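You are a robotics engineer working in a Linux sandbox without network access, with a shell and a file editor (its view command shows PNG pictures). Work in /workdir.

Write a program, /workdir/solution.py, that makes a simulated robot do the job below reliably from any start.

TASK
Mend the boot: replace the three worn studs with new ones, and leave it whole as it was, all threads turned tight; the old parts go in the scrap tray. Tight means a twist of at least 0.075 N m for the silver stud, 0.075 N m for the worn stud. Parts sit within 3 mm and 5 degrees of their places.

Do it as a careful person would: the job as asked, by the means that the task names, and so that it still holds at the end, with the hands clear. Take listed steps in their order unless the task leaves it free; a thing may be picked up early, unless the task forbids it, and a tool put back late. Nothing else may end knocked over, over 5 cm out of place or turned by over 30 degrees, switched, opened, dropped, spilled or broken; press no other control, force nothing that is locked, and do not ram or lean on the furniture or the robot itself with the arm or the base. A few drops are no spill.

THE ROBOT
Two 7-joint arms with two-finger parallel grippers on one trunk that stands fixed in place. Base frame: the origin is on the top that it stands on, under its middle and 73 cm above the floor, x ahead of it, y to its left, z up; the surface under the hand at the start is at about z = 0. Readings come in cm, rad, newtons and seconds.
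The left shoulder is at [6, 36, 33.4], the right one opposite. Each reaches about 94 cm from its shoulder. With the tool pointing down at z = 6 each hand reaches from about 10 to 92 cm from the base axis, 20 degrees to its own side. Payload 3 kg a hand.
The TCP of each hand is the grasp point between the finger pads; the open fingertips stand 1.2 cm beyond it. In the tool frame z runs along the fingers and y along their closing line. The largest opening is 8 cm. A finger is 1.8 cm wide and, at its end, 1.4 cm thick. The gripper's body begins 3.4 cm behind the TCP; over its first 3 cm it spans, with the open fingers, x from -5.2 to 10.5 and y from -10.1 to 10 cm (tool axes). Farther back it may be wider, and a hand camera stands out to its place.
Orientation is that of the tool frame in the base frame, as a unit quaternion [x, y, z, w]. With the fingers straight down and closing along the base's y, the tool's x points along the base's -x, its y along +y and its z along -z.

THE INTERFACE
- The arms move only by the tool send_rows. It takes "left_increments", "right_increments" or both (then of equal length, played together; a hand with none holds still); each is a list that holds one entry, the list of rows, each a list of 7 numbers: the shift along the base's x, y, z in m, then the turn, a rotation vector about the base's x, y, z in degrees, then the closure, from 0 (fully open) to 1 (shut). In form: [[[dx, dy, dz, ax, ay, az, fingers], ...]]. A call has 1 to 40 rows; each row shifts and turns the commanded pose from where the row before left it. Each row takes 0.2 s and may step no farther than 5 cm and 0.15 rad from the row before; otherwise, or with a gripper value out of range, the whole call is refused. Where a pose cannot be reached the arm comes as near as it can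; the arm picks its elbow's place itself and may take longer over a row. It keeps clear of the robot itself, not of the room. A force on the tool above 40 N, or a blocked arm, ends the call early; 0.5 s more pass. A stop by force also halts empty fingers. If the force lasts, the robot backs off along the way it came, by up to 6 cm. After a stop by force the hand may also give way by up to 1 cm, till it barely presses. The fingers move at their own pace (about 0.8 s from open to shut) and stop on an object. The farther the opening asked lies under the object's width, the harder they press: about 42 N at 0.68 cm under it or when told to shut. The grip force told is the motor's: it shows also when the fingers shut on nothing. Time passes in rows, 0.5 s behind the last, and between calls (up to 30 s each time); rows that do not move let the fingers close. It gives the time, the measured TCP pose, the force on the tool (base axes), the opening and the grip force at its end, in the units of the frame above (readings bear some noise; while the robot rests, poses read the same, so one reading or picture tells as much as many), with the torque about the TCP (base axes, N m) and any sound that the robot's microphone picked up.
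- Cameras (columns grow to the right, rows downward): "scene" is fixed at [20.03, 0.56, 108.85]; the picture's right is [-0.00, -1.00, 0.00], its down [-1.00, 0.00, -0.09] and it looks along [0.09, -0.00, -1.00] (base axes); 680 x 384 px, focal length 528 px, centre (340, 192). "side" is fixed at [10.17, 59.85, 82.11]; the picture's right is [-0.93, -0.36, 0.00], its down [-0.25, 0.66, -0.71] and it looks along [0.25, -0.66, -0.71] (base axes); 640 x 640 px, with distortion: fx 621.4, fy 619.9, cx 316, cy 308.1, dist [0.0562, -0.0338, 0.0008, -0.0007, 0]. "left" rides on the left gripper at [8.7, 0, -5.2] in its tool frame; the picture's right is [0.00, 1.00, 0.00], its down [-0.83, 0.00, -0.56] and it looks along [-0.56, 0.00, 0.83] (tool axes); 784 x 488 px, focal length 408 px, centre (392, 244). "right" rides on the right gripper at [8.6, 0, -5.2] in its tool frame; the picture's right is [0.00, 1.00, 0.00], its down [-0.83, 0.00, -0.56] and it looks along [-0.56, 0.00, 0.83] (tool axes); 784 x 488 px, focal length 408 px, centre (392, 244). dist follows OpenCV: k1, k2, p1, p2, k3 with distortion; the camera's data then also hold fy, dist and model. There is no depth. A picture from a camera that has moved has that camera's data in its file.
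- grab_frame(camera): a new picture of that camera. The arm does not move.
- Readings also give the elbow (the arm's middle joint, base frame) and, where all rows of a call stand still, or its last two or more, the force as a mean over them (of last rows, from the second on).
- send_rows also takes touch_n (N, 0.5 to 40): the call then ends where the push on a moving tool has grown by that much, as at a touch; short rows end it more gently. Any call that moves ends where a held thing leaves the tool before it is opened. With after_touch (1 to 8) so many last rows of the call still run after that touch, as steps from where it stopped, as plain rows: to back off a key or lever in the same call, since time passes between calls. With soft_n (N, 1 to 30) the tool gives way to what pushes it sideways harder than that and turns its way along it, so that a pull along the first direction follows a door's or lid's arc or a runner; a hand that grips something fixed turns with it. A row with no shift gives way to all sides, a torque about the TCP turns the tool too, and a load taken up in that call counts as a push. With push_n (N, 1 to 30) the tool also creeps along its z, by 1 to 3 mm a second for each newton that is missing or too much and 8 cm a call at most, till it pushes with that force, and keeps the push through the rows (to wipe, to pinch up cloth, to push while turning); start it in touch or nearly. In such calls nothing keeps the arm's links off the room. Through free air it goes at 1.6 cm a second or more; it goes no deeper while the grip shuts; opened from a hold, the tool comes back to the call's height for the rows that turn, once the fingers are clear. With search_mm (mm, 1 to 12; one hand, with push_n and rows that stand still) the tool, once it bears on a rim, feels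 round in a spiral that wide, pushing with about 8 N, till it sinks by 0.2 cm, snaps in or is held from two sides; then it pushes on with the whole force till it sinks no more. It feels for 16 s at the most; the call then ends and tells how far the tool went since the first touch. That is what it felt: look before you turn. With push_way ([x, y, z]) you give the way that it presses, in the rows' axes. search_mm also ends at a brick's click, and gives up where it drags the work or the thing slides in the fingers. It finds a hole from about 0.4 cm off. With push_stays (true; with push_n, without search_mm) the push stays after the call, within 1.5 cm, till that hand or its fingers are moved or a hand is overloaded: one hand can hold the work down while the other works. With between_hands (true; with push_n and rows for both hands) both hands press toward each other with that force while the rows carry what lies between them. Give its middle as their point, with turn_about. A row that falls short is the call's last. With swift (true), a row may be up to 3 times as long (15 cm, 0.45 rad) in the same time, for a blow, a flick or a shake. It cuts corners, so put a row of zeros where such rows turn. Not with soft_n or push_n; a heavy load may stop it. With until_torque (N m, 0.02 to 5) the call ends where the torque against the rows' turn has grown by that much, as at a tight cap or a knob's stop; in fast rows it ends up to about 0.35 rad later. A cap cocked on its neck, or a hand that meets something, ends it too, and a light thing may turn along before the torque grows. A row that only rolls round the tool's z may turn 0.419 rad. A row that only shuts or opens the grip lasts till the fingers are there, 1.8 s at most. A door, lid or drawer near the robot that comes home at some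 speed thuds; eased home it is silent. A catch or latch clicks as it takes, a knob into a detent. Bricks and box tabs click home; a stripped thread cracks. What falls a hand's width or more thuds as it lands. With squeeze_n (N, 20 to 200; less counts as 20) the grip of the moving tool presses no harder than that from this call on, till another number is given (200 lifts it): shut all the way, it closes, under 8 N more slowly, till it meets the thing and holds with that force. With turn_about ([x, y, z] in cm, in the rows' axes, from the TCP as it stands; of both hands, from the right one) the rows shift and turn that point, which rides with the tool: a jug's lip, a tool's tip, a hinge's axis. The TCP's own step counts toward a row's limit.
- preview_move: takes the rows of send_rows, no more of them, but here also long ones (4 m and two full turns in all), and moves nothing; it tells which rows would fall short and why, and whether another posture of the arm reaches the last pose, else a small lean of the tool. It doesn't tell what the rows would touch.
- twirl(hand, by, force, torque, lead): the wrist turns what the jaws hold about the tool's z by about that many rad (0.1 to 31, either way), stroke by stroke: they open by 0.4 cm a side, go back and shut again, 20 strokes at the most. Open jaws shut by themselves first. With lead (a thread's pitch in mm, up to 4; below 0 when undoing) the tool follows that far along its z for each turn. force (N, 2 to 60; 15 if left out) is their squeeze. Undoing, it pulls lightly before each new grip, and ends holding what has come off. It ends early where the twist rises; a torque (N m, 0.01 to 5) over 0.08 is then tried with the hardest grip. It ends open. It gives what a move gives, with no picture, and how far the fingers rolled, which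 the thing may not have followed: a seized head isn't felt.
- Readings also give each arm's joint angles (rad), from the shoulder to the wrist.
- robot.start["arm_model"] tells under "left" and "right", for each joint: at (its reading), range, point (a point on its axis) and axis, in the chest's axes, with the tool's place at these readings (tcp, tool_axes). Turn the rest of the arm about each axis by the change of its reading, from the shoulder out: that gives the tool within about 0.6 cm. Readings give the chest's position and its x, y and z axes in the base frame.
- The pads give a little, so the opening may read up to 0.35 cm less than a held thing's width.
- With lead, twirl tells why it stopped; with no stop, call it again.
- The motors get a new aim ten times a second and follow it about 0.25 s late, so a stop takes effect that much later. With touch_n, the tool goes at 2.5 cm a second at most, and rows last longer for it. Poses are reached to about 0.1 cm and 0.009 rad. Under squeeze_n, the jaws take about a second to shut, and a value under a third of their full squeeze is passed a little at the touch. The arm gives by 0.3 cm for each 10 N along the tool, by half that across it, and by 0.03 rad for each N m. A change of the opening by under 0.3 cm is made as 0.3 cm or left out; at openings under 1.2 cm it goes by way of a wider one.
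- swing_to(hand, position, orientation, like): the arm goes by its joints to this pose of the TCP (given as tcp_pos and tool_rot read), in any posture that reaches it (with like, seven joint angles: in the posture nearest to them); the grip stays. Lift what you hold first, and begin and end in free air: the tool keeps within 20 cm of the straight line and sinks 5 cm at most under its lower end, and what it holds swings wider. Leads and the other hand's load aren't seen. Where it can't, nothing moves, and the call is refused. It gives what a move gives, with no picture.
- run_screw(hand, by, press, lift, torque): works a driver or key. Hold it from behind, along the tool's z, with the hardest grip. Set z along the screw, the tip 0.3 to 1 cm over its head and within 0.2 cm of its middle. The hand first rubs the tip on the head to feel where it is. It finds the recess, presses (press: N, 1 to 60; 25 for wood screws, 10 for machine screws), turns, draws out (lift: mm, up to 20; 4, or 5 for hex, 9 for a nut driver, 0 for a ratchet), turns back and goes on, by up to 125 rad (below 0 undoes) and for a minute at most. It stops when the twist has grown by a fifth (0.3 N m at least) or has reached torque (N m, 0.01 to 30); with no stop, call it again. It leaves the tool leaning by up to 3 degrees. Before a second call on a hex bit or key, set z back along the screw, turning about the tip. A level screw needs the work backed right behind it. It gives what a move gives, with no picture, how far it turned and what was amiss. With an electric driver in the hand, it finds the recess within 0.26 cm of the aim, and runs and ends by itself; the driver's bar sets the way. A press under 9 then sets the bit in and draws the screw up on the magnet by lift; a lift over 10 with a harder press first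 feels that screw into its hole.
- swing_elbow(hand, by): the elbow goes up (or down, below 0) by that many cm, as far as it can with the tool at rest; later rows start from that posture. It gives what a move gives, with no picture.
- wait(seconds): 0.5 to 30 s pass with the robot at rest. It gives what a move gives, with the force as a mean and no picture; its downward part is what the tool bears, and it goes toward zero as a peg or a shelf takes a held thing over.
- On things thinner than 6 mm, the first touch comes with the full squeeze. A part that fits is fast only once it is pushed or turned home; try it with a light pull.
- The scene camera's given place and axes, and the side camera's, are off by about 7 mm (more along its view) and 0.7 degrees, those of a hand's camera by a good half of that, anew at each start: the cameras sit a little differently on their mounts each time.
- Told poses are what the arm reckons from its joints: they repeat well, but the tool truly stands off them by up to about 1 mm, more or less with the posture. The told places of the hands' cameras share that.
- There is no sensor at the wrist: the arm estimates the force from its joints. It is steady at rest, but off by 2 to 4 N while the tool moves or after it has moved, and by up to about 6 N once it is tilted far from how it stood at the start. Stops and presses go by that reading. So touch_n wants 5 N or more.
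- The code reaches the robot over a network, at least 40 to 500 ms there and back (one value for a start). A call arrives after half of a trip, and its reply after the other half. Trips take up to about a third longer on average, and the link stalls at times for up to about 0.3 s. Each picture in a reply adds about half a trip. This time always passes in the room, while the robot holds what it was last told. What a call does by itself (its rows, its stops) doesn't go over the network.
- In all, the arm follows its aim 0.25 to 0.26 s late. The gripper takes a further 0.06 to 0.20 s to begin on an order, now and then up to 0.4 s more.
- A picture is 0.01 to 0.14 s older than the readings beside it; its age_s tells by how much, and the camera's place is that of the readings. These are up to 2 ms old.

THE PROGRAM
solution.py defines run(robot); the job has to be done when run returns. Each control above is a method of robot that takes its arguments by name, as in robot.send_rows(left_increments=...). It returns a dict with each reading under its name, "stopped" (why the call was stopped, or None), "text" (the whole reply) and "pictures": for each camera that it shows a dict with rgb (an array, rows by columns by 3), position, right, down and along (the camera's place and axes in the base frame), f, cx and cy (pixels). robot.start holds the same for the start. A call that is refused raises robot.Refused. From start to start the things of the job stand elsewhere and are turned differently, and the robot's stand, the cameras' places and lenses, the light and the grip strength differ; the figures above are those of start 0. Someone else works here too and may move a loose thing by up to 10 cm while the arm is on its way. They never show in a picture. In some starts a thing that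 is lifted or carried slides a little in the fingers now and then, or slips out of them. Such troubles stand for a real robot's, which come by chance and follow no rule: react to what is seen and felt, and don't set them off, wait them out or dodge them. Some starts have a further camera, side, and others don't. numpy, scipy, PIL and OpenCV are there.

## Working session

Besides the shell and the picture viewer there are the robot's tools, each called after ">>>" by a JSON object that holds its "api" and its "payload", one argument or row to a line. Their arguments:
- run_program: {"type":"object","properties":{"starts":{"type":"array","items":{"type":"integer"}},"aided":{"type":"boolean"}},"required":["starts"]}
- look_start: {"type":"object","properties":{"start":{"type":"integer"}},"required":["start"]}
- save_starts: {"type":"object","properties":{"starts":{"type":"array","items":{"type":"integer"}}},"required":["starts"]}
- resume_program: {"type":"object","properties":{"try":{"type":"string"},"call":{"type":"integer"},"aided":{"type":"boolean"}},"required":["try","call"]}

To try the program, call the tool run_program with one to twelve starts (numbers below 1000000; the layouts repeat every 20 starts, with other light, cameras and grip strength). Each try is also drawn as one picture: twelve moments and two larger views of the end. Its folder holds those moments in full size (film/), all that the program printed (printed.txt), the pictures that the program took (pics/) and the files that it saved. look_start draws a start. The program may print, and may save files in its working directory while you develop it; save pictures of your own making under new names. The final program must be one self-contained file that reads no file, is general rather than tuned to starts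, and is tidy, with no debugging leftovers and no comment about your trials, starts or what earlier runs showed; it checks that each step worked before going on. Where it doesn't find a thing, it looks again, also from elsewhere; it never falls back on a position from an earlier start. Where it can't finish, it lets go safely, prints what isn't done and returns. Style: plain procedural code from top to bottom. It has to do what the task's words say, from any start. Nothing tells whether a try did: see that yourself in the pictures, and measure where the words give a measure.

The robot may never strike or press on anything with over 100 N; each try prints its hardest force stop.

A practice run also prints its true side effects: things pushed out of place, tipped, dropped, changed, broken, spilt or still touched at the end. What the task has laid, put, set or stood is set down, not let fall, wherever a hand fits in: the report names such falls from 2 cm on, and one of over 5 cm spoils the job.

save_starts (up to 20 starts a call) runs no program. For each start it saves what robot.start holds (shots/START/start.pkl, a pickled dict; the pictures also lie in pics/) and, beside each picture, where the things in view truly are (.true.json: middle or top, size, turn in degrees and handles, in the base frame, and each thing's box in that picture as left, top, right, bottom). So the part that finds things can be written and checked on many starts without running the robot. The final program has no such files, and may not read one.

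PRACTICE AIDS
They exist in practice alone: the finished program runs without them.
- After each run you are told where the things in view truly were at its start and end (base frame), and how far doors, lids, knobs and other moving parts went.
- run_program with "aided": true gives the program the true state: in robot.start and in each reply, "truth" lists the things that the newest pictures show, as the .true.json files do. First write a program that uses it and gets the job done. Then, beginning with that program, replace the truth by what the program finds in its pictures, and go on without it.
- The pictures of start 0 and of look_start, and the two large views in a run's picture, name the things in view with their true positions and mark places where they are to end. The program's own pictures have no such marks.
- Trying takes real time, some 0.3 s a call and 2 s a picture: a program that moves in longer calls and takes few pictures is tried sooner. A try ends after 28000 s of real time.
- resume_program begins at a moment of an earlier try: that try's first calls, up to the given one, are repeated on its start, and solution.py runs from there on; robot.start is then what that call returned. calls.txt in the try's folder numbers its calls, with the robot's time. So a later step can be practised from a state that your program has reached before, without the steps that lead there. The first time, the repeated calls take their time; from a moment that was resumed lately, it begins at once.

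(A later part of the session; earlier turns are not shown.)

```bash
cd /workdir && ls && wc -l main.py dev.py && sed -n 1,330p main.py
```

```text
dev.py
kin.py
lg.sh
lib0.py
main.py
mk.sh
pics
pk.py
runs
shots
show.sh
solution.py
start0
tmp
vis0.py
  754 main.py
   78 dev.py
  832 total
"""Replaces the worn studs of a football boot with new ones.

One hand unscrews the worn studs and sets them into the scrap tray. The other then takes
the new studs from their rack and screws them in. All seeing is done with the hand cameras.
Lengths are in cm and angles in degrees, unless a comment says otherwise.
"""
import cv2
import numpy as np
from scipy.optimize import least_squares, minimize
from scipy.spatial.transform import Rotation

# The parts. A stud's place is the middle of the underside of its hexagon.
STUDS_TO_REPLACE = 3
HEX_RADIUS, HEX_HEIGHT, SHANK = 0.924, 0.8, 0.6
CONES = {'new': ((0.61, 1.70), (0.52, 1.80)), 'worn': ((0.70, 1.08), (0.62, 1.18))}
SOCKET_RADII = (0.56, 0.27)
TOP_COLOUR = {'new': 'silver', 'worn': 'brown', 'socket': 'brass'}
BOARD_TONE = np.array([1.0, 0.56, 0.49])
THREAD_PITCH = 0.1
TORQUE = 0.12           # N m
LOW = 2.4               # first guess at the height of small things on the table

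# The robot.
SIDE = {'left': 1, 'right': -1}
DOWN = Rotation.from_quat([0, 1, 0, 0])
UP = np.array([0.0, 0.0, 1.0])
FINGERTIP = 1.25        # from the TCP to the end of the fingers
TIP_GAP = 0.2           # left under the fingertips when they hold a stud
OPENING = 2.8           # takes a stud and clears its neighbours
HOVER = 5.3             # height of the TCP over a thing for a close look
FINGER_ROW = 340        # the fingers fill the hand's picture from this row on
LOOKOUTS = ((35, 0, 40), (35, -18, 40), (35, 18, 40), (45, -8, 42), (45, 8, 42))

state = {}


class GiveUp(Exception):
    """The job cannot be finished."""


# ---------------------------------------------------------------- moving

def command(name, **arguments):
    state['now'] = getattr(state['robot'], name)(**arguments)
    return state['now']


def position(hand):
    return np.array(state['now'][hand + '_tcp_pos'], float)


def rotation(hand):
    return Rotation.from_quat(state['now'][hand + '_tool_rot'])


def holding(hand):
    return state['closure'][hand] == 1 and state['now'][hand + '_width'] > 0.3


def wrap(angle, period=360):
    return (angle + period / 2) % period - period / 2


def orientation(yaw, pitch=0):
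    return Rotation.from_euler('ZY', [yaw, pitch], degrees=True) * DOWN


def middle_yaw(hand, point):
    """The yaw that puts the wrist in the middle of its range at this point."""
    heading = np.degrees(np.arctan2(point[1] - 36 * SIDE[hand], point[0] - 6))
    return heading - 45 * SIDE[hand]


def yaw_and_pitch(hand):
    """The tool's angles, with the yaw counted as the wrist is wound."""
    yaw, pitch, _ = (rotation(hand) * DOWN.inv()).as_euler('ZYX', degrees=True)
    wrist = np.degrees(state['now'][hand + '_joint angles'][6])
    rough = middle_yaw(hand, position(hand)) + SIDE[hand] * (wrist + 45)
    return rough + wrap(yaw - rough), pitch


def send(hand, steps, **options):
    """Plays steps of (shift, turn) with the grip kept. Tells whether they were stopped."""
    rows = [[*(np.asarray(shift, float) / 100).tolist(), *np.asarray(turn, float).tolist(),
             state['closure'][hand]] for shift, turn in steps]
    for first in range(0, len(rows), 40):
        increments = {hand + '_increments': [rows[first:first + 40]]}
        if command('send_rows', **increments, **options)['stopped']:
            return True
    return False


def set_opening(hand, width):
    state['closure'][hand] = 1 - width / 8
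    send(hand, [(np.zeros(3), np.zeros(3))] * 2)


def move(hand, target, yaw=None, pitch=None, step=3.0, **options):
    """Moves in a straight line. Tells whether the hand got there."""
    target = np.asarray(target, float)
    if yaw is None:
        yaw, pitch = yaw_and_pitch(hand)
    goal = np.array([yaw, pitch or 0.0])
    for _ in range(3):
        way, start = target - position(hand), np.array(yaw_and_pitch(hand))
        count = int(max(np.linalg.norm(way) / step, np.linalg.norm(goal - start) / 7)) + 1
        poses = [rotation(hand)] + [orientation(*a) for a in np.linspace(start, goal, count + 1)[1:]]
        turns = [np.degrees((after * before.inv()).as_rotvec()) for before, after in zip(poses, poses[1:])]
        if send(hand, [(way / count, turn) for turn in turns], **options):
            return False
        miss = np.linalg.norm(target - position(hand))
        twist = np.degrees((poses[-1] * rotation(hand).inv()).magnitude())
        if miss < 0.14 and twist < 1:
            break
    return miss < 0.3 and twist < 2


def travel_height():
    return state['sole_z'] + 7.5


def rise(hand):
    x, y, z = position(hand)
    for _ in range(2):
        if z < travel_height() - 1 and move(hand, (x, y, travel_height())):
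            break


def travel(hand, target, yaw, pitch=0):
    """Goes up clear of the boot and then across, to a point at the travel height or higher."""
    rise(hand)
    return move(hand, target, yaw, pitch, step=4.0) or move(hand, target, yaw, pitch, step=4.0)


def feel_down(hand, depth):
    """Sinks slowly till the hand touches something. Tells whether it did."""
    return send(hand, [(-0.1 * UP, np.zeros(3))] * int(depth / 0.1), touch_n=6)


def park(hand):
    travel(hand, (55, 38 * SIDE[hand], 52), 0)


def roomy_yaw(hand, point, choices):
    """The yaw among the choices that suits the wrist and keeps a low hand off the boot."""
    body = [(x, y) for x in (-5.2, 5.2) for y in np.linspace(-10.1, 10.1, 9)]
    outline = np.array(body + [(0, -10.1), (0, 10.1), (11.5, -3.5), (11.5, 3.5), (8, -3.5), (8, 3.5)])
    middle = middle_yaw(hand, point)

    def merit(yaw):
        corners = point[:2] + outline @ orientation(yaw).as_matrix()[:2, :2].T
        room = min(-inside(state['sole'], corner) for corner in corners)
        return min(room, 3) - abs(yaw - middle) / 100

    wound = [middle + wrap(yaw - middle) for yaw in choices]
    return max((yaw for yaw in wound if abs(yaw - middle) < 130), key=merit)


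# ---------------------------------------------------------------- camera geometry

def snap(hand):
    picture = dict(state['robot'].grab_frame(camera=hand)['pictures'][hand], hand=hand)
    picture['rgb'] = np.ascontiguousarray(picture['rgb'], np.uint8)
    return picture


def camera(picture, mount=None):
    """The camera's place and axes, corrected for how it sits on its mount."""
    mount = state['mount'][picture['hand']] if mount is None else mount
    axes = np.array([picture['right'], picture['down'], picture['along']], float).T
    return picture['position'] + axes @ mount[:3], axes @ Rotation.from_rotvec(mount[3:]).as_matrix()


def project(picture, points, mount=None):
    eye, axes = camera(picture, mount)
    local = (np.asarray(points) - eye) @ axes
    return local[..., :2] / local[..., 2:] * picture['f'] + [picture['cx'], picture['cy']]


def on_level(eye, point, z):
    """Where the line of sight from the eye through the point meets the height z."""
    return eye + (point - eye) * (z - eye[2]) / (point[..., 2:] - eye[2])


def unproject(picture, pixels, z):
    eye, axes = camera(picture)
    flat = (np.asarray(pixels, float) - [picture['cx'], picture['cy']]) / picture['f']
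    return on_level(eye, eye + flat @ axes[:, :2].T + axes[:, 2], z)


def crossing(sightings):
    """The point nearest to the lines of sight, and how far the farthest of them misses it."""
    rays = [(seen['at'] - seen['eye']) / np.linalg.norm(seen['at'] - seen['eye']) for seen in sightings]
    across = [np.eye(3) - np.outer(ray, ray) for ray in rays]
    point = np.linalg.solve(sum(across), sum(a @ seen['eye'] for a, seen in zip(across, sightings)))
    return point, max(np.linalg.norm(a @ (point - seen['eye'])) for a, seen in zip(across, sightings))


def inside(outline, point):
    """How deep a point lies within an outline; negative outside."""
    return cv2.pointPolygonTest(outline, (float(point[0]), float(point[1])), True)


# ---------------------------------------------------------------- finding things by colour

def reddish(r, g, b):
    return (r > 1.4 * g) & (g - b < 0.33 * (r - b))


def balance_white(picture):
    """Learns a camera's colour cast from the red board."""
    pixels = picture['rgb'].reshape(-1, 3).astype(float)
    board = pixels[reddish(*pixels.T)]
    if len(board) > 20000:
        tone = np.median(board, 0)
        state['gain'][picture['hand']] = BOARD_TONE / tone * tone[1] / BOARD_TONE[1]


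def colours(picture):
    if 'colours' not in picture:
        rgb = cv2.GaussianBlur(picture['rgb'].astype(np.float32), (0, 0), 1.0) + 1
        r, g, b = np.moveaxis(rgb * state['gain'][picture['hand']], 2, 0)
        red = reddish(r, g, b)
        picture['colours'] = {
            'red': red,
            'blue': (b > 1.3 * r) & (b > 1.12 * g),
            'yellow': ~red & (b < 0.53 * g),
            'brown': ~red & (b < 0.7 * r),
            'brass': ~red & (b < 0.92 * r),
            'silver': (b > 0.74 * r) & (b < 1.3 * r) & (g > 90),
        }
    return picture['colours']


def patches(picture, mask, z):
    """The patches of a mask as they would lie at the height z, the largest first."""
    mask = cv2.morphologyEx(mask[:FINGER_ROW].astype(np.uint8), cv2.MORPH_OPEN, np.ones((3, 3), np.uint8))
    found = []
    for contour in cv2.findContours(mask, cv2.RETR_EXTERNAL, cv2.CHAIN_APPROX_NONE)[0]:
        pixels = contour[:, 0]
        outline = unproject(picture, pixels, z)[:, :2].astype(np.float32)
        moments = cv2.moments(outline)
        if moments['m00'] > 0.05:
            found.append({
                'area': moments['m00'], 'outline': outline, 'contour': contour, 'eye': camera(picture)[0],
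                'at': np.array([moments['m10'] / moments['m00'], moments['m01'] / moments['m00'], z]),
                'whole': pixels.min() > 0 and (pixels.max(0) < np.array(mask.shape[::-1]) - 1).all()})
    return sorted(found, key=lambda patch: -patch['area'])


def region(picture, contour):
    return cv2.fillPoly(np.zeros(picture['rgb'].shape[:2], np.uint8), [contour], 1) > 0


def disc(picture, point, radius):
    """A round stencil as wide as this radius shows at the point."""
    size = 2 * int(radius * pixels_per_cm(picture, point)) + 1
    return cv2.getStructuringElement(cv2.MORPH_ELLIPSE, (size, size))


def pixels_per_cm(picture, point):
    eye, axes = camera(picture)
    return picture['f'] / ((point - eye) @ axes[:, 2])


def sole_in(picture, z):
    found = patches(picture, colours(picture)['blue'], z)
    return found[0] if found and found[0]['whole'] and len(found[0]['contour']) > 200 else None


def tray_in(picture):
    for patch in patches(picture, colours(picture)['yellow'], LOW):
        sides = cv2.minAreaRect(patch['outline'])[1]
        if patch['whole'] and 100 < patch['area'] < 220 and patch['area'] > 0.85 * sides[0] * sides[1]:
            return patch
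    return None


def board_region(picture):
    """The part of the picture that the red board takes up, with all that stands on it."""
    pieces = [patch['contour'] for patch in patches(picture, colours(picture)['red'], LOW) if patch['area'] > 40]
    return region(picture, cv2.convexHull(np.vstack(pieces))) if pieces else np.zeros_like(colours(picture)['red'])


def rack_in(picture):
    tones = colours(picture)
    for patch in patches(picture, board_region(picture) & tones['brown'] & ~tones['yellow'], LOW):
        narrow, long = sorted(cv2.minAreaRect(patch['outline'])[1])
        if patch['whole'] and 2.2 < narrow < 6 and 12 < long < 22:
            return patch
    return None


# ---------------------------------------------------------------- finding things by their edges

def ring(radius, z, count=24):
    angles = np.arange(count) * 2 * np.pi / count
    return np.column_stack([radius * np.cos(angles), radius * np.sin(angles), np.full(count, z)])


def model_edges(picture, kind, place, axes):
    """The edges that a stud or socket in this pose would show, as pairs of pixels."""
    if kind == 'socket':
        rims = [project(picture, place + ring(radius, 0)) for radius in SOCKET_RADII]
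        return np.concatenate([np.stack([rim, np.roll(rim, 1, 0)], 1) for rim in rims])
    shape = np.vstack([ring(HEX_RADIUS, 0, 6), ring(HEX_RADIUS, HEX_HEIGHT, 6)]
                      + [ring(radius, z) for radius, z in CONES[kind]]) @ axes.T
    pixels = project(picture, place + shape)
    hull = cv2.convexHull(pixels.astype(np.float32))[:, 0]
    edges = list(zip(hull, np.roll(hull, 1, 0)))
    if kind == 'new':
        rim = pixels[12:36]
        near = (shape[12:36] - shape[12:36].mean(0)) @ (camera(picture)[0] - place) > 0
        edges += list(zip(rim[near], np.roll(rim, 1, 0)[near]))
    flats = (shape[:6] + np.roll(shape[:6], 1, 0)) / 2
    facing = np.sum((camera(picture)[0] - place - flats) * flats, 1) > 0
    for i in np.flatnonzero(facing):
        edges.append((pixels[6 + i], pixels[6 + (i - 1) % 6]))
        if facing[(i + 1) % 6]:
            edges.append((pixels[i], pixels[6 + i]))
    return np.array(edges, float)


def edge_match(picture, edges, shifts=np.zeros((1, 2))):
    """How well the picture bears these edges out, from 0 to 1, for each shift in pixels."""
    if 'slopes' not in picture:
        light = cv2.GaussianBlur(np.log(picture['rgb'].astype(np.float32) + 20), (0, 0), 1.0)
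        picture['slopes'] = cv2.Sobel(light, cv2.CV_32F, 1, 0) / 8, cv2.Sobel(light, cv2.CV_32F, 0, 1) / 8
    spans = edges[:, 1] - edges[:, 0]
    lengths = np.linalg.norm(spans, axis=1) + 1e-6
```

```bash
cd /workdir && sed -n 330,760p main.py
```

```text
    lengths = np.linalg.norm(spans, axis=1) + 1e-6
    counts = np.ceil(lengths / 2).astype(int)
    edge = np.repeat(np.arange(len(edges)), counts)
    along = (np.arange(len(edge)) - np.repeat(np.cumsum(counts) - counts, counts) + 0.5) / counts[edge]
    points = (edges[edge, 0] + along[:, None] * spans[edge] + shifts[:, None]).astype(np.float32)
    slope_x, slope_y = (cv2.remap(slope, points, None, cv2.INTER_LINEAR) for slope in picture['slopes'])
    ways = (spans / lengths[:, None])[edge].astype(np.float32)
    contrast = np.linalg.norm(slope_x * ways[:, 1:] - slope_y * ways[:, :1], axis=2)
    return np.average(contrast / (contrast + 0.08), axis=1, weights=(lengths / counts)[edge])


def upright(turn):
    return Rotation.from_euler('z', turn, degrees=True).as_matrix()


def share(picture, colour, place, radius, shifts=np.zeros((1, 2))):
    """The share of a level disc that shows in this colour, for each shift in pixels."""
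    pixels = project(picture, place + np.vstack([ring(radius, 0), ring(radius * 0.7, 0)])) + shifts[:, None]
    mask = colours(picture)[colour].astype(np.float32)
    return cv2.remap(mask, pixels.astype(np.float32), None, cv2.INTER_NEAREST).mean(1)


def square(reach, step):
    span = np.arange(-(reach // step), reach // step + 1) * step
    return np.stack(np.meshgrid(span, span), -1).reshape(-1, 2)


def polish(match, first, steps):
    """Climbs from the first guess to the nearest best match. Gives the values and their score."""
    options = {'initial_simplex': np.vstack([np.zeros(len(steps)), np.eye(len(steps))]), 'xatol': 0.1, 'fatol': 1e-3}
    fit = minimize(lambda way: -match(first + way * steps), np.zeros(len(steps)), method='Nelder-Mead', options=options)
    return first + fit.x * steps, -fit.fun


def sight(picture, kind, guess, reach):
    """Fits an upright stud or a socket near the guess, at its height. None if none is there."""
    z, centre = guess[2], project(picture, guess)
    if not (20 < centre[0] < picture['rgb'].shape[1] - 20 and 20 < centre[1] < FINGER_ROW - 10):
        return None
    top = 0 * UP if kind == 'socket' else CONES[kind][-1][1] * UP
    scale = pixels_per_cm(picture, guess)

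    def match(pose, shifts=np.zeros((1, 2))):
        edges = model_edges(picture, kind, np.array([*pose[:2], z]), upright(pose[2]))
        middle = (edges.min((0, 1)) + edges.max((0, 1))) / 2
        return edge_match(picture, middle + (edges - middle) * np.clip(pose[3], 0.88, 1.06), shifts)

    place = guess
    for shifts, step, sizes, weight in ((square(reach * scale, 2), 10, [0.97], 0.3),
                                        (square(0.12 * scale, 1), 6, [0.92, 0.96, 1.0], 0.05)):
        poses = [(*place[:2], turn, size) for turn in range(0, 1 if kind == 'socket' else 60, step) for size in sizes]
        scores = weight * share(picture, TOP_COLOUR[kind], place + top, 0.5, shifts) + np.array(
            [match(pose, shifts) for pose in poses])
        best_pose, best_shift = np.unravel_index(scores.argmax(), scores.shape)
        place = unproject(picture, project(picture, place) + shifts[best_shift], z)
    (x, y, turn, size), score = polish(lambda pose: match(pose)[0], [*place[:2], *poses[best_pose][2:]],
                                    np.array([0.03, 0.03, 3, 0.02]))
    place = np.array([x, y, z])
    if score < 0.42 or share(picture, TOP_COLOUR[kind], place + top, 0.5)[0] < 0.4:
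        return None
    return {'kind': kind, 'at': place, 'turn': turn, 'size': size, 'score': score, 'eye': camera(picture)[0]}


def sight_held(hand, picture):
    """Fits the new stud between the fingers: its line of sight and its tilt, in tool axes."""
    tcp, axes = position(hand), rotation(hand).as_matrix()
    depth = FINGERTIP + TIP_GAP

    def match(pose):
        lean = Rotation.from_euler('y', 180 + pose[2], degrees=True).as_matrix()
        place = tcp + axes @ [pose[0], pose[1], depth]
        return edge_match(picture, model_edges(picture, 'new', place, axes @ lean))[0]

    first = np.array(max(((x, 0, tilt) for x in np.arange(-0.8, 0.9, 0.1) for tilt in range(-12, 13, 6)), key=match))
    simplex = first + np.vstack([np.zeros(3), np.diag([0.05, 0.05, 3])])
    fit = minimize(lambda pose: -match(pose), first, method='Nelder-Mead',
                   options={'initial_simplex': simplex, 'xatol': 0.05, 'fatol': 1e-4})
    return {'at': np.array([*fit.x[:2], depth]), 'tilt': fit.x[2], 'score': -fit.fun,
            'eye': (camera(picture)[0] - tcp) @ axes}


def things_on_sole(picture, sole):
    """The studs and empty sockets that show on the sole."""
    z, tones = sole['at'][2], colours(picture)
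    whole = cv2.morphologyEx(region(picture, sole['contour']).astype(np.uint8), cv2.MORPH_CLOSE,
                             disc(picture, sole['at'], 1.5)) > 0
    things = []
    for patch in patches(picture, whole & ~tones['blue'], z):
        if not 0.3 < patch['area'] < 6:
            continue
        fits = [sight(picture, kind, on_level(patch['eye'], patch['at'], z + middle) - middle * UP, 0.4)
                for kind, middle in (('new', 1.5), ('worn', 0.6), ('socket', 0))]
        thing = max(filter(None, fits), key=lambda fit: fit['score'], default=None)
        if thing and all(np.linalg.norm(thing['at'] - other['at']) > 1.5 for other in things):
            things.append(thing)
    return things


def studs_in_rack(picture, rack):
    top = CONES['new'][-1][1]
    near = cv2.dilate(region(picture, cv2.convexHull(rack['contour'])).astype(np.uint8), disc(picture, rack['at'], 0.5))
    spots = patches(picture, (near > 0) & colours(picture)['silver'], LOW + top)
    studs = [sight(picture, 'new', spot['at'] - top * UP, 0.7) for spot in spots if 0.25 < spot['area'] < 4]
    return [stud for stud in studs if stud]


# ---------------------------------------------------------------- looking round

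def look_around(hand, near):
    """Yields pictures of the table from above, beginning over the point given."""
    for place in [(*near[:2], LOOKOUTS[0][2]), *LOOKOUTS]:
        travel(hand, place, 0, 20)
        picture = snap(hand)
        balance_white(picture)
        yield picture


def measure_sole_height(hand):
    for picture in look_around(hand, LOOKOUTS[0]):
        if not sole_in(picture, LOW):
            continue
        move(hand, position(hand) + [0, -6 * SIDE[hand], 0], 0, 20)
        soles = [sole_in(view, LOW) for view in (picture, snap(hand))]
        if all(soles):
            middle, miss = crossing(soles)
            if miss < 0.5 and LOW < middle[2] < 28:
                state['sole_z'], state['boot'] = middle[2], middle
                return
    raise GiveUp('the boot was not found')


def survey_boot(hand):
    """Finds the sole anew and gives what is on it."""
    for picture in look_around(hand, state['boot']):
        sole = sole_in(picture, state['sole_z'])
        if sole and 130 < sole['area'] < 320:
            state['sole'], state['boot'] = cv2.convexHull(sole['outline']), sole['at']
            things = things_on_sole(picture, sole)
            if len(things) >= 2 * STUDS_TO_REPLACE:
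                return things
    raise GiveUp('the studs and sockets of the boot were not all found')


def search(hand, name, finder):
    """Finds the tray or the rack from high above."""
    for picture in look_around(hand, state.get(name, state['boot'])):
        found = finder(picture)
        if found:
            state[name] = found['at']
            return
    raise GiveUp(f'the {name} was not found')


def look_down_on(hand, name, finder):
    """Brings the hand over the tray or the rack and gives a picture with the find in it."""
    for _ in range(3):
        yaw = roomy_yaw(hand, state[name], range(0, 360, 15))
        travel(hand, [*state[name][:2], travel_height()] + 3 * orientation(yaw).as_matrix()[:, 0], yaw)
        picture = snap(hand)
        found = finder(picture)
        if found:
            state[name] = found['at']
            return picture, found
        search(hand, name, finder)
    raise GiveUp(f'the {name} cannot be made out from close by')


def fit_mount(hand, things, sightings, felt_z=None):
    """Finds the camera mount and the places of the things that best explain the sightings."""
    def errors(values):
        mount, z, places = values[:6], values[6], values[7:].reshape(-1, 2)
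        misses = [project(view, [*places[number], z], mount) - pixel for view, number, pixel in sightings]
        return np.concatenate([*misses, mount[:3] / 0.4, mount[3:] / 0.007, [(z - felt_z) / 0.01 if felt_z else 0]])

    first = np.concatenate([state['mount'][hand], [felt_z or state['sole_z']], *(thing['at'][:2] for thing in things)])
    fit = least_squares(errors, first, loss='soft_l1', x_scale='jac')
    good = np.linalg.norm(fit.fun[:-7].reshape(-1, 2), axis=1) < 3
    if good.sum() < 12 or good.mean() < 0.8:
        return False
    state['mount'][hand], state['sole_z'] = fit.x[:6], fit.x[6]
    for thing, place in zip(things, fit.x[7:].reshape(-1, 2)):
        thing['at'] = np.array([*place, state['sole_z']])
    return True


def calibrate(hand):
    """Learns how the hand's camera sits from views of the sole from all round and a touch on it."""
    set_opening(hand, OPENING)
    for _ in range(3):
        things = survey_boot(hand)
        pivot = min(things, key=lambda thing: np.linalg.norm(thing['at'] - state['boot']))
        middle, sightings = middle_yaw(hand, pivot['at']), []
        for turn, pitch, height in ((0, 25, 8), (-90, 0, 7), (0, 0, 7), (90, 0, 7), (45, 20, 12)):
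            pointing = orientation(middle + turn, pitch).as_matrix()[:, 2]
            travel(hand, pivot['at'] - height * pointing, middle + turn, pitch)
            picture = snap(hand)
            for number, thing in enumerate(things):
                seen = sight(picture, thing['kind'], thing['at'], 1.3)
                if seen:
                    sightings.append((picture, number, project(picture, seen['at'])))
        if (fit_mount(hand, things, sightings) and look_closely(hand, pivot['kind'], pivot['at'], middle, 0.4)
                and straddle(hand, pivot['at'], middle, 1.0)
                and fit_mount(hand, things, sightings, position(hand)[2] - FINGERTIP)):
            return
    raise GiveUp(f'the {hand} camera could not be calibrated')


def look_closely(hand, kind, guess, yaw, reach=1.0):
    if not move(hand, guess + HOVER * UP, yaw, touch_n=None if guess[2] > state['sole_z'] - 1 else 10):
        return None
    return sight(snap(hand), kind, guess, reach)


# ---------------------------------------------------------------- handling studs

def flats_yaw(stud, near):
    """The yaw nearest to the one given that puts the fingers on two flats of the stud."""
    return near + wrap(stud['turn'] - near, 60)


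def straddle(hand, place, yaw, leeway=0.55):
    """Lowers the open fingers round a stud till they touch what it stands on, at about the height expected."""
    level = place + FINGERTIP * UP
    if not (move(hand, level + 3 * UP, yaw) and move(hand, level + (leeway + 0.15) * UP, yaw, touch_n=10)):
        return False
    return feel_down(hand, 2 * leeway + 0.4) and abs(position(hand)[2] - level[2]) < leeway


def grip(hand):
    """Shuts the fingers. Tells whether they hold a stud by its hexagon."""
    set_opening(hand, 0)
    return 1.3 < state['now'][hand + '_width'] < 1.9


def let_go(hand):
    set_opening(hand, OPENING)
    rise(hand)


def unscrew(hand, stud):
    """Takes a worn stud off the boot. Tells whether the hand holds it."""
    set_opening(hand, OPENING)
    middle = middle_yaw(hand, stud['at'])
    travel(hand, [*stud['at'][:2], travel_height()], middle)
    stud = look_closely(hand, 'worn', stud['at'], middle)
    if not stud or not straddle(hand, stud['at'], flats_yaw(stud, middle)):
        return False
    move(hand, [*stud['at'][:2], position(hand)[2] + TIP_GAP], flats_yaw(stud, middle))
    if grip(hand):
        for _ in range(5):
            reply = command('twirl', hand=hand, by=-17, force=30, lead=-10 * THREAD_PITCH)
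            if 'come off' in (reply['stopped'] or ''):
                send(hand, [(0.2 * UP, np.zeros(3))] * 5, touch_n=12)
                if not state['now']['stopped']:
                    return holding(hand)
    let_go(hand)
    return False


def free_spot(picture, tray, yaw):
    """The place in the tray where the fingers have the most room."""
    floor = region(picture, tray['contour'])
    others = [patch for patch in patches(picture, floor & ~colours(picture)['yellow'], LOW) if 0.8 < patch['area'] < 12]
    finger = 1.8 * orientation(yaw).as_matrix()[:2, 1]

    def room(spot):
        points = (spot - finger, spot, spot + finger)
        return min([inside(tray['outline'], point) - 0.8 for point in points]
                   + [-inside(other['outline'], point) for other in others for point in points])

    grid = np.arange(-4.5, 4.6, 0.5)
    return np.array([*max((tray['at'][:2] + (x, y) for x in grid for y in grid), key=room), LOW])


def scrap(hand):
    """Sets the stud in the hand down in the tray."""
    for _ in range(4):
        picture, tray = look_down_on(hand, 'tray', tray_in)
        if not holding(hand):
            return
        yaw = roomy_yaw(hand, tray['at'], range(0, 360, 15))
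        spot = free_spot(picture, tray, yaw)
        move(hand, [*spot[:2], travel_height()], yaw)
        command('swing_elbow', hand=hand, by=20)
        if (move(hand, spot + 7 * UP, yaw, touch_n=10) and share(snap(hand), 'yellow', spot - 0.8 * UP, 1.6)[0] > 0.8
                and move(hand, spot + 2.5 * UP, yaw, touch_n=10) and feel_down(hand, 3)):
            set_opening(hand, 2.2)
            rise(hand)
            return
    raise GiveUp('a worn stud could not be set down in the tray')


def take_new_stud(hand):
    """Picks a stud from the rack. Tells whether the hand holds it."""
    set_opening(hand, OPENING)
    studs = studs_in_rack(*look_down_on(hand, 'rack', rack_in))
    if not studs:
        return False
    afar = min(studs, key=lambda stud: stud['at'][0])
    yaw = roomy_yaw(hand, afar['at'], afar['turn'] + np.arange(0, 360, 60))
    move(hand, [*afar['at'][:2], travel_height()], yaw)
    command('swing_elbow', hand=hand, by=20)
    stud = look_closely(hand, 'new', afar['at'], yaw)
    if not stud:
        return False
    yaw = flats_yaw(stud, yaw)
    stud['at'] = on_level(stud['eye'], stud['at'], crossing([afar, stud])[0][2])
    if not straddle(hand, stud['at'], yaw):
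        return False
    place = on_level(stud['eye'], stud['at'], position(hand)[2] - FINGERTIP)
    move(hand, place + (FINGERTIP + TIP_GAP) * UP, yaw)
    if grip(hand) and not send(hand, [(0.2 * UP, np.zeros(3))] * 6, touch_n=12):
        return True
    let_go(hand)
    return False


def start_thread(hand, socket):
    """Sets the stud in the hand on a socket and turns it till the thread takes. Gives its place."""
    yaw = middle_yaw(hand, socket['at']) + 60
    travel(hand, [*socket['at'][:2], travel_height()], yaw)
    for _ in range(4):
        if not holding(hand) or not move(hand, socket['at'] + HOVER * UP, yaw):
            return None
        picture = snap(hand)
        socket, held = sight(picture, 'socket', socket['at'], 1.0), sight_held(hand, picture)
        if not socket:
            return None
        tip = held['at'] * [0, 0, 1] + SHANK * UP
        for _ in range(2):
            move(hand, socket['at'] - orientation(yaw).apply(tip) + 0.7 * UP, yaw, touch_n=10)
            touched = feel_down(hand, 1.5)
            depth = position(hand)[2] - socket['at'][2]
            tip = on_level(held['eye'], held['at'], depth - SHANK) + SHANK * UP
            if np.linalg.norm((position(hand) + rotation(hand).apply(tip) - socket['at'])[:2]) < 0.15:
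                break
        if touched and holding(hand):
            send(hand, [(np.zeros(3), -6 * UP)] * 20, push_n=5, turn_about=rotation(hand).apply(tip).tolist())
            if send(hand, [(0.05 * UP, np.zeros(3))] * 8, touch_n=5) and holding(hand):
                set_opening(hand, OPENING)
                return socket['at'] + (SHANK - 0.05) * UP
        move(hand, position(hand) + 2 * UP)
    return None


def measure_stud(hand, guess):
    """Finds a new stud on the boot, and its height, from two sides."""
    middle = middle_yaw(hand, guess)
    side = 1 if yaw_and_pitch(hand)[0] > middle else -1
    move(hand, [*position(hand)[:2], max(position(hand)[2], guess[2] + HOVER)])
    views = [look_closely(hand, 'new', guess, middle + turn * side) for turn in (70, -70)]
    if not all(views):
        return None
    place, miss = crossing(views)
    return dict(views[1], at=place) if miss < 0.15 else None


def tighten(hand, place):
    """Screws a started stud home. Tells whether it is seated and stands the torque."""
    stops = 0
    for _ in range(7):
        stud = measure_stud(hand, place)
        if not stud:
            return False
        place = stud['at']
        gap = max(place[2] - state['sole_z'], 0)
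        level = np.array([*place[:2], state['sole_z'] + gap + FINGERTIP + TIP_GAP])
        yaw = flats_yaw(stud, middle_yaw(hand, place))
        if not (move(hand, level + 2.5 * UP, yaw) and move(hand, level, yaw, touch_n=10) and grip(hand)):
            let_go(hand)
            continue
        turn = min(17, 2 * np.pi * gap / THREAD_PITCH + 6)
        reply = command('twirl', hand=hand, by=turn, force=25, torque=TORQUE, lead=10 * THREAD_PITCH)
        set_opening(hand, OPENING)
        stops = stops + 1 if 'torque' in (reply['stopped'] or '') else 0
        if stops > 1 and gap < 0.12 and abs(reply['fingers rolled']) < 0.5:
            return True
    return False


# ---------------------------------------------------------------- the job

def of_kind(things, kind):
    """The things of one kind, from the left to the right."""
    return sorted((thing for thing in things if thing['kind'] == kind), key=lambda thing: -thing['at'][1])


def remove_worn_studs(hand):
    for _ in range(4 * STUDS_TO_REPLACE):
        worn = of_kind(survey_boot(hand), 'worn')
        if not worn:
            return
        if unscrew(hand, worn[0]):
            scrap(hand)
    raise GiveUp('not all worn studs came off')


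def fit_new_studs(hand):
    for _ in range(4 * STUDS_TO_REPLACE):
        sockets = of_kind(survey_boot(hand), 'socket')
        if not sockets:
            return
        if holding(hand) or take_new_stud(hand):
            place = start_thread(hand, sockets[0])
            if place is not None and not tighten(hand, place):
                raise GiveUp('a new stud is not tight')
    raise GiveUp('not all sockets have a new stud')


def run(robot):
    state.update(robot=robot, now=robot.start, sole_z=28.0, closure={hand: 0.0 for hand in SIDE},
                 mount={hand: np.zeros(6) for hand in SIDE}, gain={hand: np.ones(3) for hand in SIDE})
    try:
        park('left')
        measure_sole_height('right')
        calibrate('right')
        search('right', 'tray', tray_in)
        remove_worn_studs('right')
        park('right')
        calibrate('left')
        search('left', 'rack', rack_in)
        fit_new_studs('left')
        park('left')
    except (GiveUp, robot.Refused) as reason:
        print('Not done:', reason)
```

```bash
cd /workdir && cat dev.py mk.sh lg.sh tmp/exp1.py pk.py; ls runs runs/* | head -80
```

```text
# ================================================================ development logging
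import time as _time, traceback as _tb, sys as _sys
np.set_printoptions(suppress=True, precision=2, linewidth=200)
_last = {'truth': None}


def _fmt(v):
        return '{' + ' '.join(f'{k}={_fmt(x)}' for k, x in v.items() if k in ('kind', 'at', 'turn', 'score', 'area', 'tilt', 'axis', 'size')) + '}'
    if isinstance(v, (list, tuple)):
        return '[' + ' '.join(_fmt(x) for x in v) + ']'
    if isinstance(v, (float, np.floating)):
        return f'{v:.2f}'
    if callable(v):
        return v.__name__
    return str(v)


_logf = open('log.txt', 'w', buffering=1)
def _log(*a):
    print(f"{state['now']['clock']:7.1f} #{_last.get('n', 0)}", *a, file=_logf)


class _Robot:
    def __init__(self, r):
        self._r = r; self.start = r.start; self.Refused = r.Refused
    def __getattr__(self, name):
        def f(**k):
            _last['n'] = _last.get('n', 0) + 1
            r = getattr(self._r, name)(**k)
            if name == 'grab_frame':
                _log('PIC', k['camera'])
            else:
                h = k.get('hand') or ('left' if 'left_increments' in k else 'right')
                o = {a: b for a, b in k.items() if 'incr' not in a and a != 'hand' and b is not None}
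                snd = [l for l in r['text'].split('\n') if any(w in l for w in ('sound', 'heard', 'thud', 'crack', 'click', 'reach'))]
                n = len(k[h + '_increments'][0]) if name == 'send_rows' else ''
                print(f"{r['clock']:7.1f} #{_last['n']}", '   .', name[:5], h[0], n, _fmt(list(o.items())) if o else '', r[h + '_tcp_pos'], 'F', r[h + '_wrist_force'], 'w', r[h + '_width'], 'q', np.round(r[h + '_joint angles'], 1), r.get('fingers rolled', ''), (r['stopped'] or '')[:90], snd or '', file=_logf)
            if r.get('truth'):
                t = [(x['name'][:6], x.get('centre', x.get('top')), x.get('tilt'), x.get('yaw')) for x in r['truth'] if 'leaflet' not in x['name']]
                new = [x for x in t if not any(x[0] == y[0] and np.linalg.norm(np.subtract(x[1], y[1])) < 0.15 for y in (_last['truth'] or []))]
                if new:
                    _log('      TRUTH', new)
                _last['truth'] = t
            return r
        return f


def _trace(name):
    f = globals()[name]
    def g(*a, **k):
        args = [x for x in a if not (isinstance(x, dict) and 'rgb' in x)]
        if name in _BIG:
            _log('>>', name, _fmt(args))
        r = f(*a, **k)
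        _log('<<' if name in _BIG else '  =', name, '' if name in _BIG else _fmt(args), '->', _fmt(r))
        if name == 'calibrate':
            _log('mount', state['mount'][a[0]][:3], np.degrees(state['mount'][a[0]][3:]), 'sole', state['sole_z'])
        return r
    g.__name__ = name
    globals()[name] = g


_BIG = ('unscrew', 'scrap', 'take_new_stud', 'start_thread', 'tighten', 'calibrate', 'measure_sole_height', 'pick_up', 'recover', 'stand_up')
for _n in _BIG + ('survey_boot', 'look_closely', 'sight_held', 'measure_stud', 'tray_in', 'rack_in', 'studs_in_rack', 'free_spot', 'straddle', 'crossing', 'strays_in'):
    if _n in globals():
        _trace(_n)
_run = run


def run(robot):
    try:
        globals().get('dev_run', _run)(_Robot(robot))
    except Exception:
        _tb.print_exc(file=_logf); print('EXC', _tb.format_exc()[-300:])
    print('end', state['now']['clock'], 'cpu', round(_time.process_time()))
#!/bin/bash
cat main.py dev.py "$@" > solution.py
#!/bin/bash
sed -E 's/ q \[[^]]*\]//; s/the force on the tool changed.*/TOUCH/; s/kind=//g; s/ +/ /g' runs/$1/log.txt


def _truth(r, kind='stud'):
    return [(t['name'][0], t['centre'], t['tilt'], t['yaw']) for t in r['truth'] if 'stud' in t['name']]


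def dev_run(robot):
    state.update(robot=robot, now=robot.start, sole_z=28.0, closure={hand: 0.0 for hand in SIDE},
                 mount={hand: np.zeros(6) for hand in SIDE}, gain={hand: np.ones(3) for hand in SIDE})
    rng = np.random.default_rng(int(abs(robot.start['left_tcp_pos'][0] * 100 + robot.start['pictures']['left']['rgb'].sum() % 1000)))
    h = 'left'
    park('right')
    measure_sole_height(h)
    calibrate(h)
    search(h, 'rack', rack_in)
    for k in range(3):
        if not take_new_stud(h):
            continue
        p = position(h); yaw = yaw_and_pitch(h)[0]
        u = rng.uniform(0, 1)
        if u < 0.5:
            move(h, p + [0, 0, u * 36])
        else:
            rise(h); t = (u - 0.5) * 2
            goal = np.array([*(state['boot'][:2] + [rng.uniform(-3, 3), 9]), travel_height()])
            move(h, position(h) * (1 - t) + goal * t)
        p = position(h)
        set_opening(h, 1.9)
        r = command('wait', seconds=3)
        rise(h)
        travel(h, [35, p[1] - 4, 40], 0, 20)
        r = robot.grab_frame(camera=h)
        print('DROP', k, p, [t for t in _truth(r) if t[0] == 's' and (t[2] > 3 or t[1][2] not in (3.0, 17.3))], file=_logf)
    for y in (-18, 0, 18):
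        travel(h, [35, y, 40], 0, 20)
        robot.grab_frame(camera=h)
import glob,re,json,cv2,numpy as np,sys,os
sys.path.insert(0,'/workdir')
from vis0 import loadpic
def index(run):
    log=open(f'/workdir/runs/{run}/log.txt').read().split('\n')
    nums=[int(re.search(r'#(\d+)',l).group(1)) for l in log if ' PIC ' in l]
    files=sorted([f[:-4] for f in glob.glob(f'/workdir/runs/{run}/pics/*.png') if not os.path.basename(f).startswith('000')],key=lambda f:int(os.path.basename(f).split('_')[0]))
    return dict(zip(nums,files[-len(nums):]))
def mounts(run):
    m={'left':np.zeros(6),'right':np.zeros(6)}; h=None
    for l in open(f'/workdir/runs/{run}/log.txt'):
        if '>> calibrate' in l: h='left' if 'left' in l else 'right'
        if ' mount [' in l:
            v=[np.array(x.split(),float) for x in re.findall(r'\[([^]]*)\]',l)]; m[h]=np.r_[v[0],np.radians(v[1])]
    return m
def get(run,n):
    f=index(run)[n]; return dict(loadpic(f),hand=f.split('_')[-1])
def setup(M,run):
    M.state['mount']=mounts(run); M.state['gain']={h:np.ones(3) for h in M.SIDE}; idx=index(run)
    for h in M.SIDE:
        n=[k for k,f in idx.items() if f.endswith(h)]
        if n: M.balance_white(get(run,n[0]))
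    return idx
def draw(M,p,kind,at,axes,half=60,k=3,label=''):
    c=M.project(p,at+0.6*axes[:,2]).round().astype(int); im=cv2.copyMakeBorder(p['rgb'][:,:,::-1],199,199,199,199,0)
    im=cv2.resize(im[c[1]-half+199:c[1]+half+199,c[0]-half+199:c[0]+half+199],None,fx=k,fy=k,interpolation=cv2.INTER_CUBIC)
    for e in M.model_edges(p,kind,at,axes):
        a,b=((e-c+half+.5)*k-.5).round().astype(int); cv2.line(im,tuple(a),tuple(b),(0,255,0),1)
    cv2.putText(im,label,(3,14),0,0.5,(255,255,255),1); return im
def sheet(ims,n,f='/workdir/tmp/a.png'):
    ims=ims+[np.zeros_like(ims[0])]*(-len(ims)%n)
    cv2.imwrite(f,np.vstack([np.hstack(ims[i:i+n]) for i in range(0,len(ims),n)]))
runs:
002_start0
003_start0
004_start0
005_start0
006_start0
007_start10
007_start11
007_start2
007_start5
007_start7
007_start8
008_start10
008_start11
008_start7
009_start0
009_start1
009_start10
009_start11
009_start2
009_start3
009_start4
009_start5
009_start6
009_start7
009_start8
009_start9
010_start10
010_start11
010_start12
010_start13
010_start14
010_start15
010_start16
010_start6

runs/002_start0:
calls.txt
film
film.png
pics
printed.txt
solution.py

runs/003_start0:
calls.txt
film
film.png
pics
printed.txt
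solution.py

runs/004_start0:
calls.txt
film
film.png
pics
printed.txt
solution.py

runs/005_start0:
calls.txt
film
film.png
pics
printed.txt
solution.py

runs/006_start0:
calls.txt
film
film.png
pics
printed.txt
solution.py

runs/007_start10:
calls.txt
data.pkl
film
```

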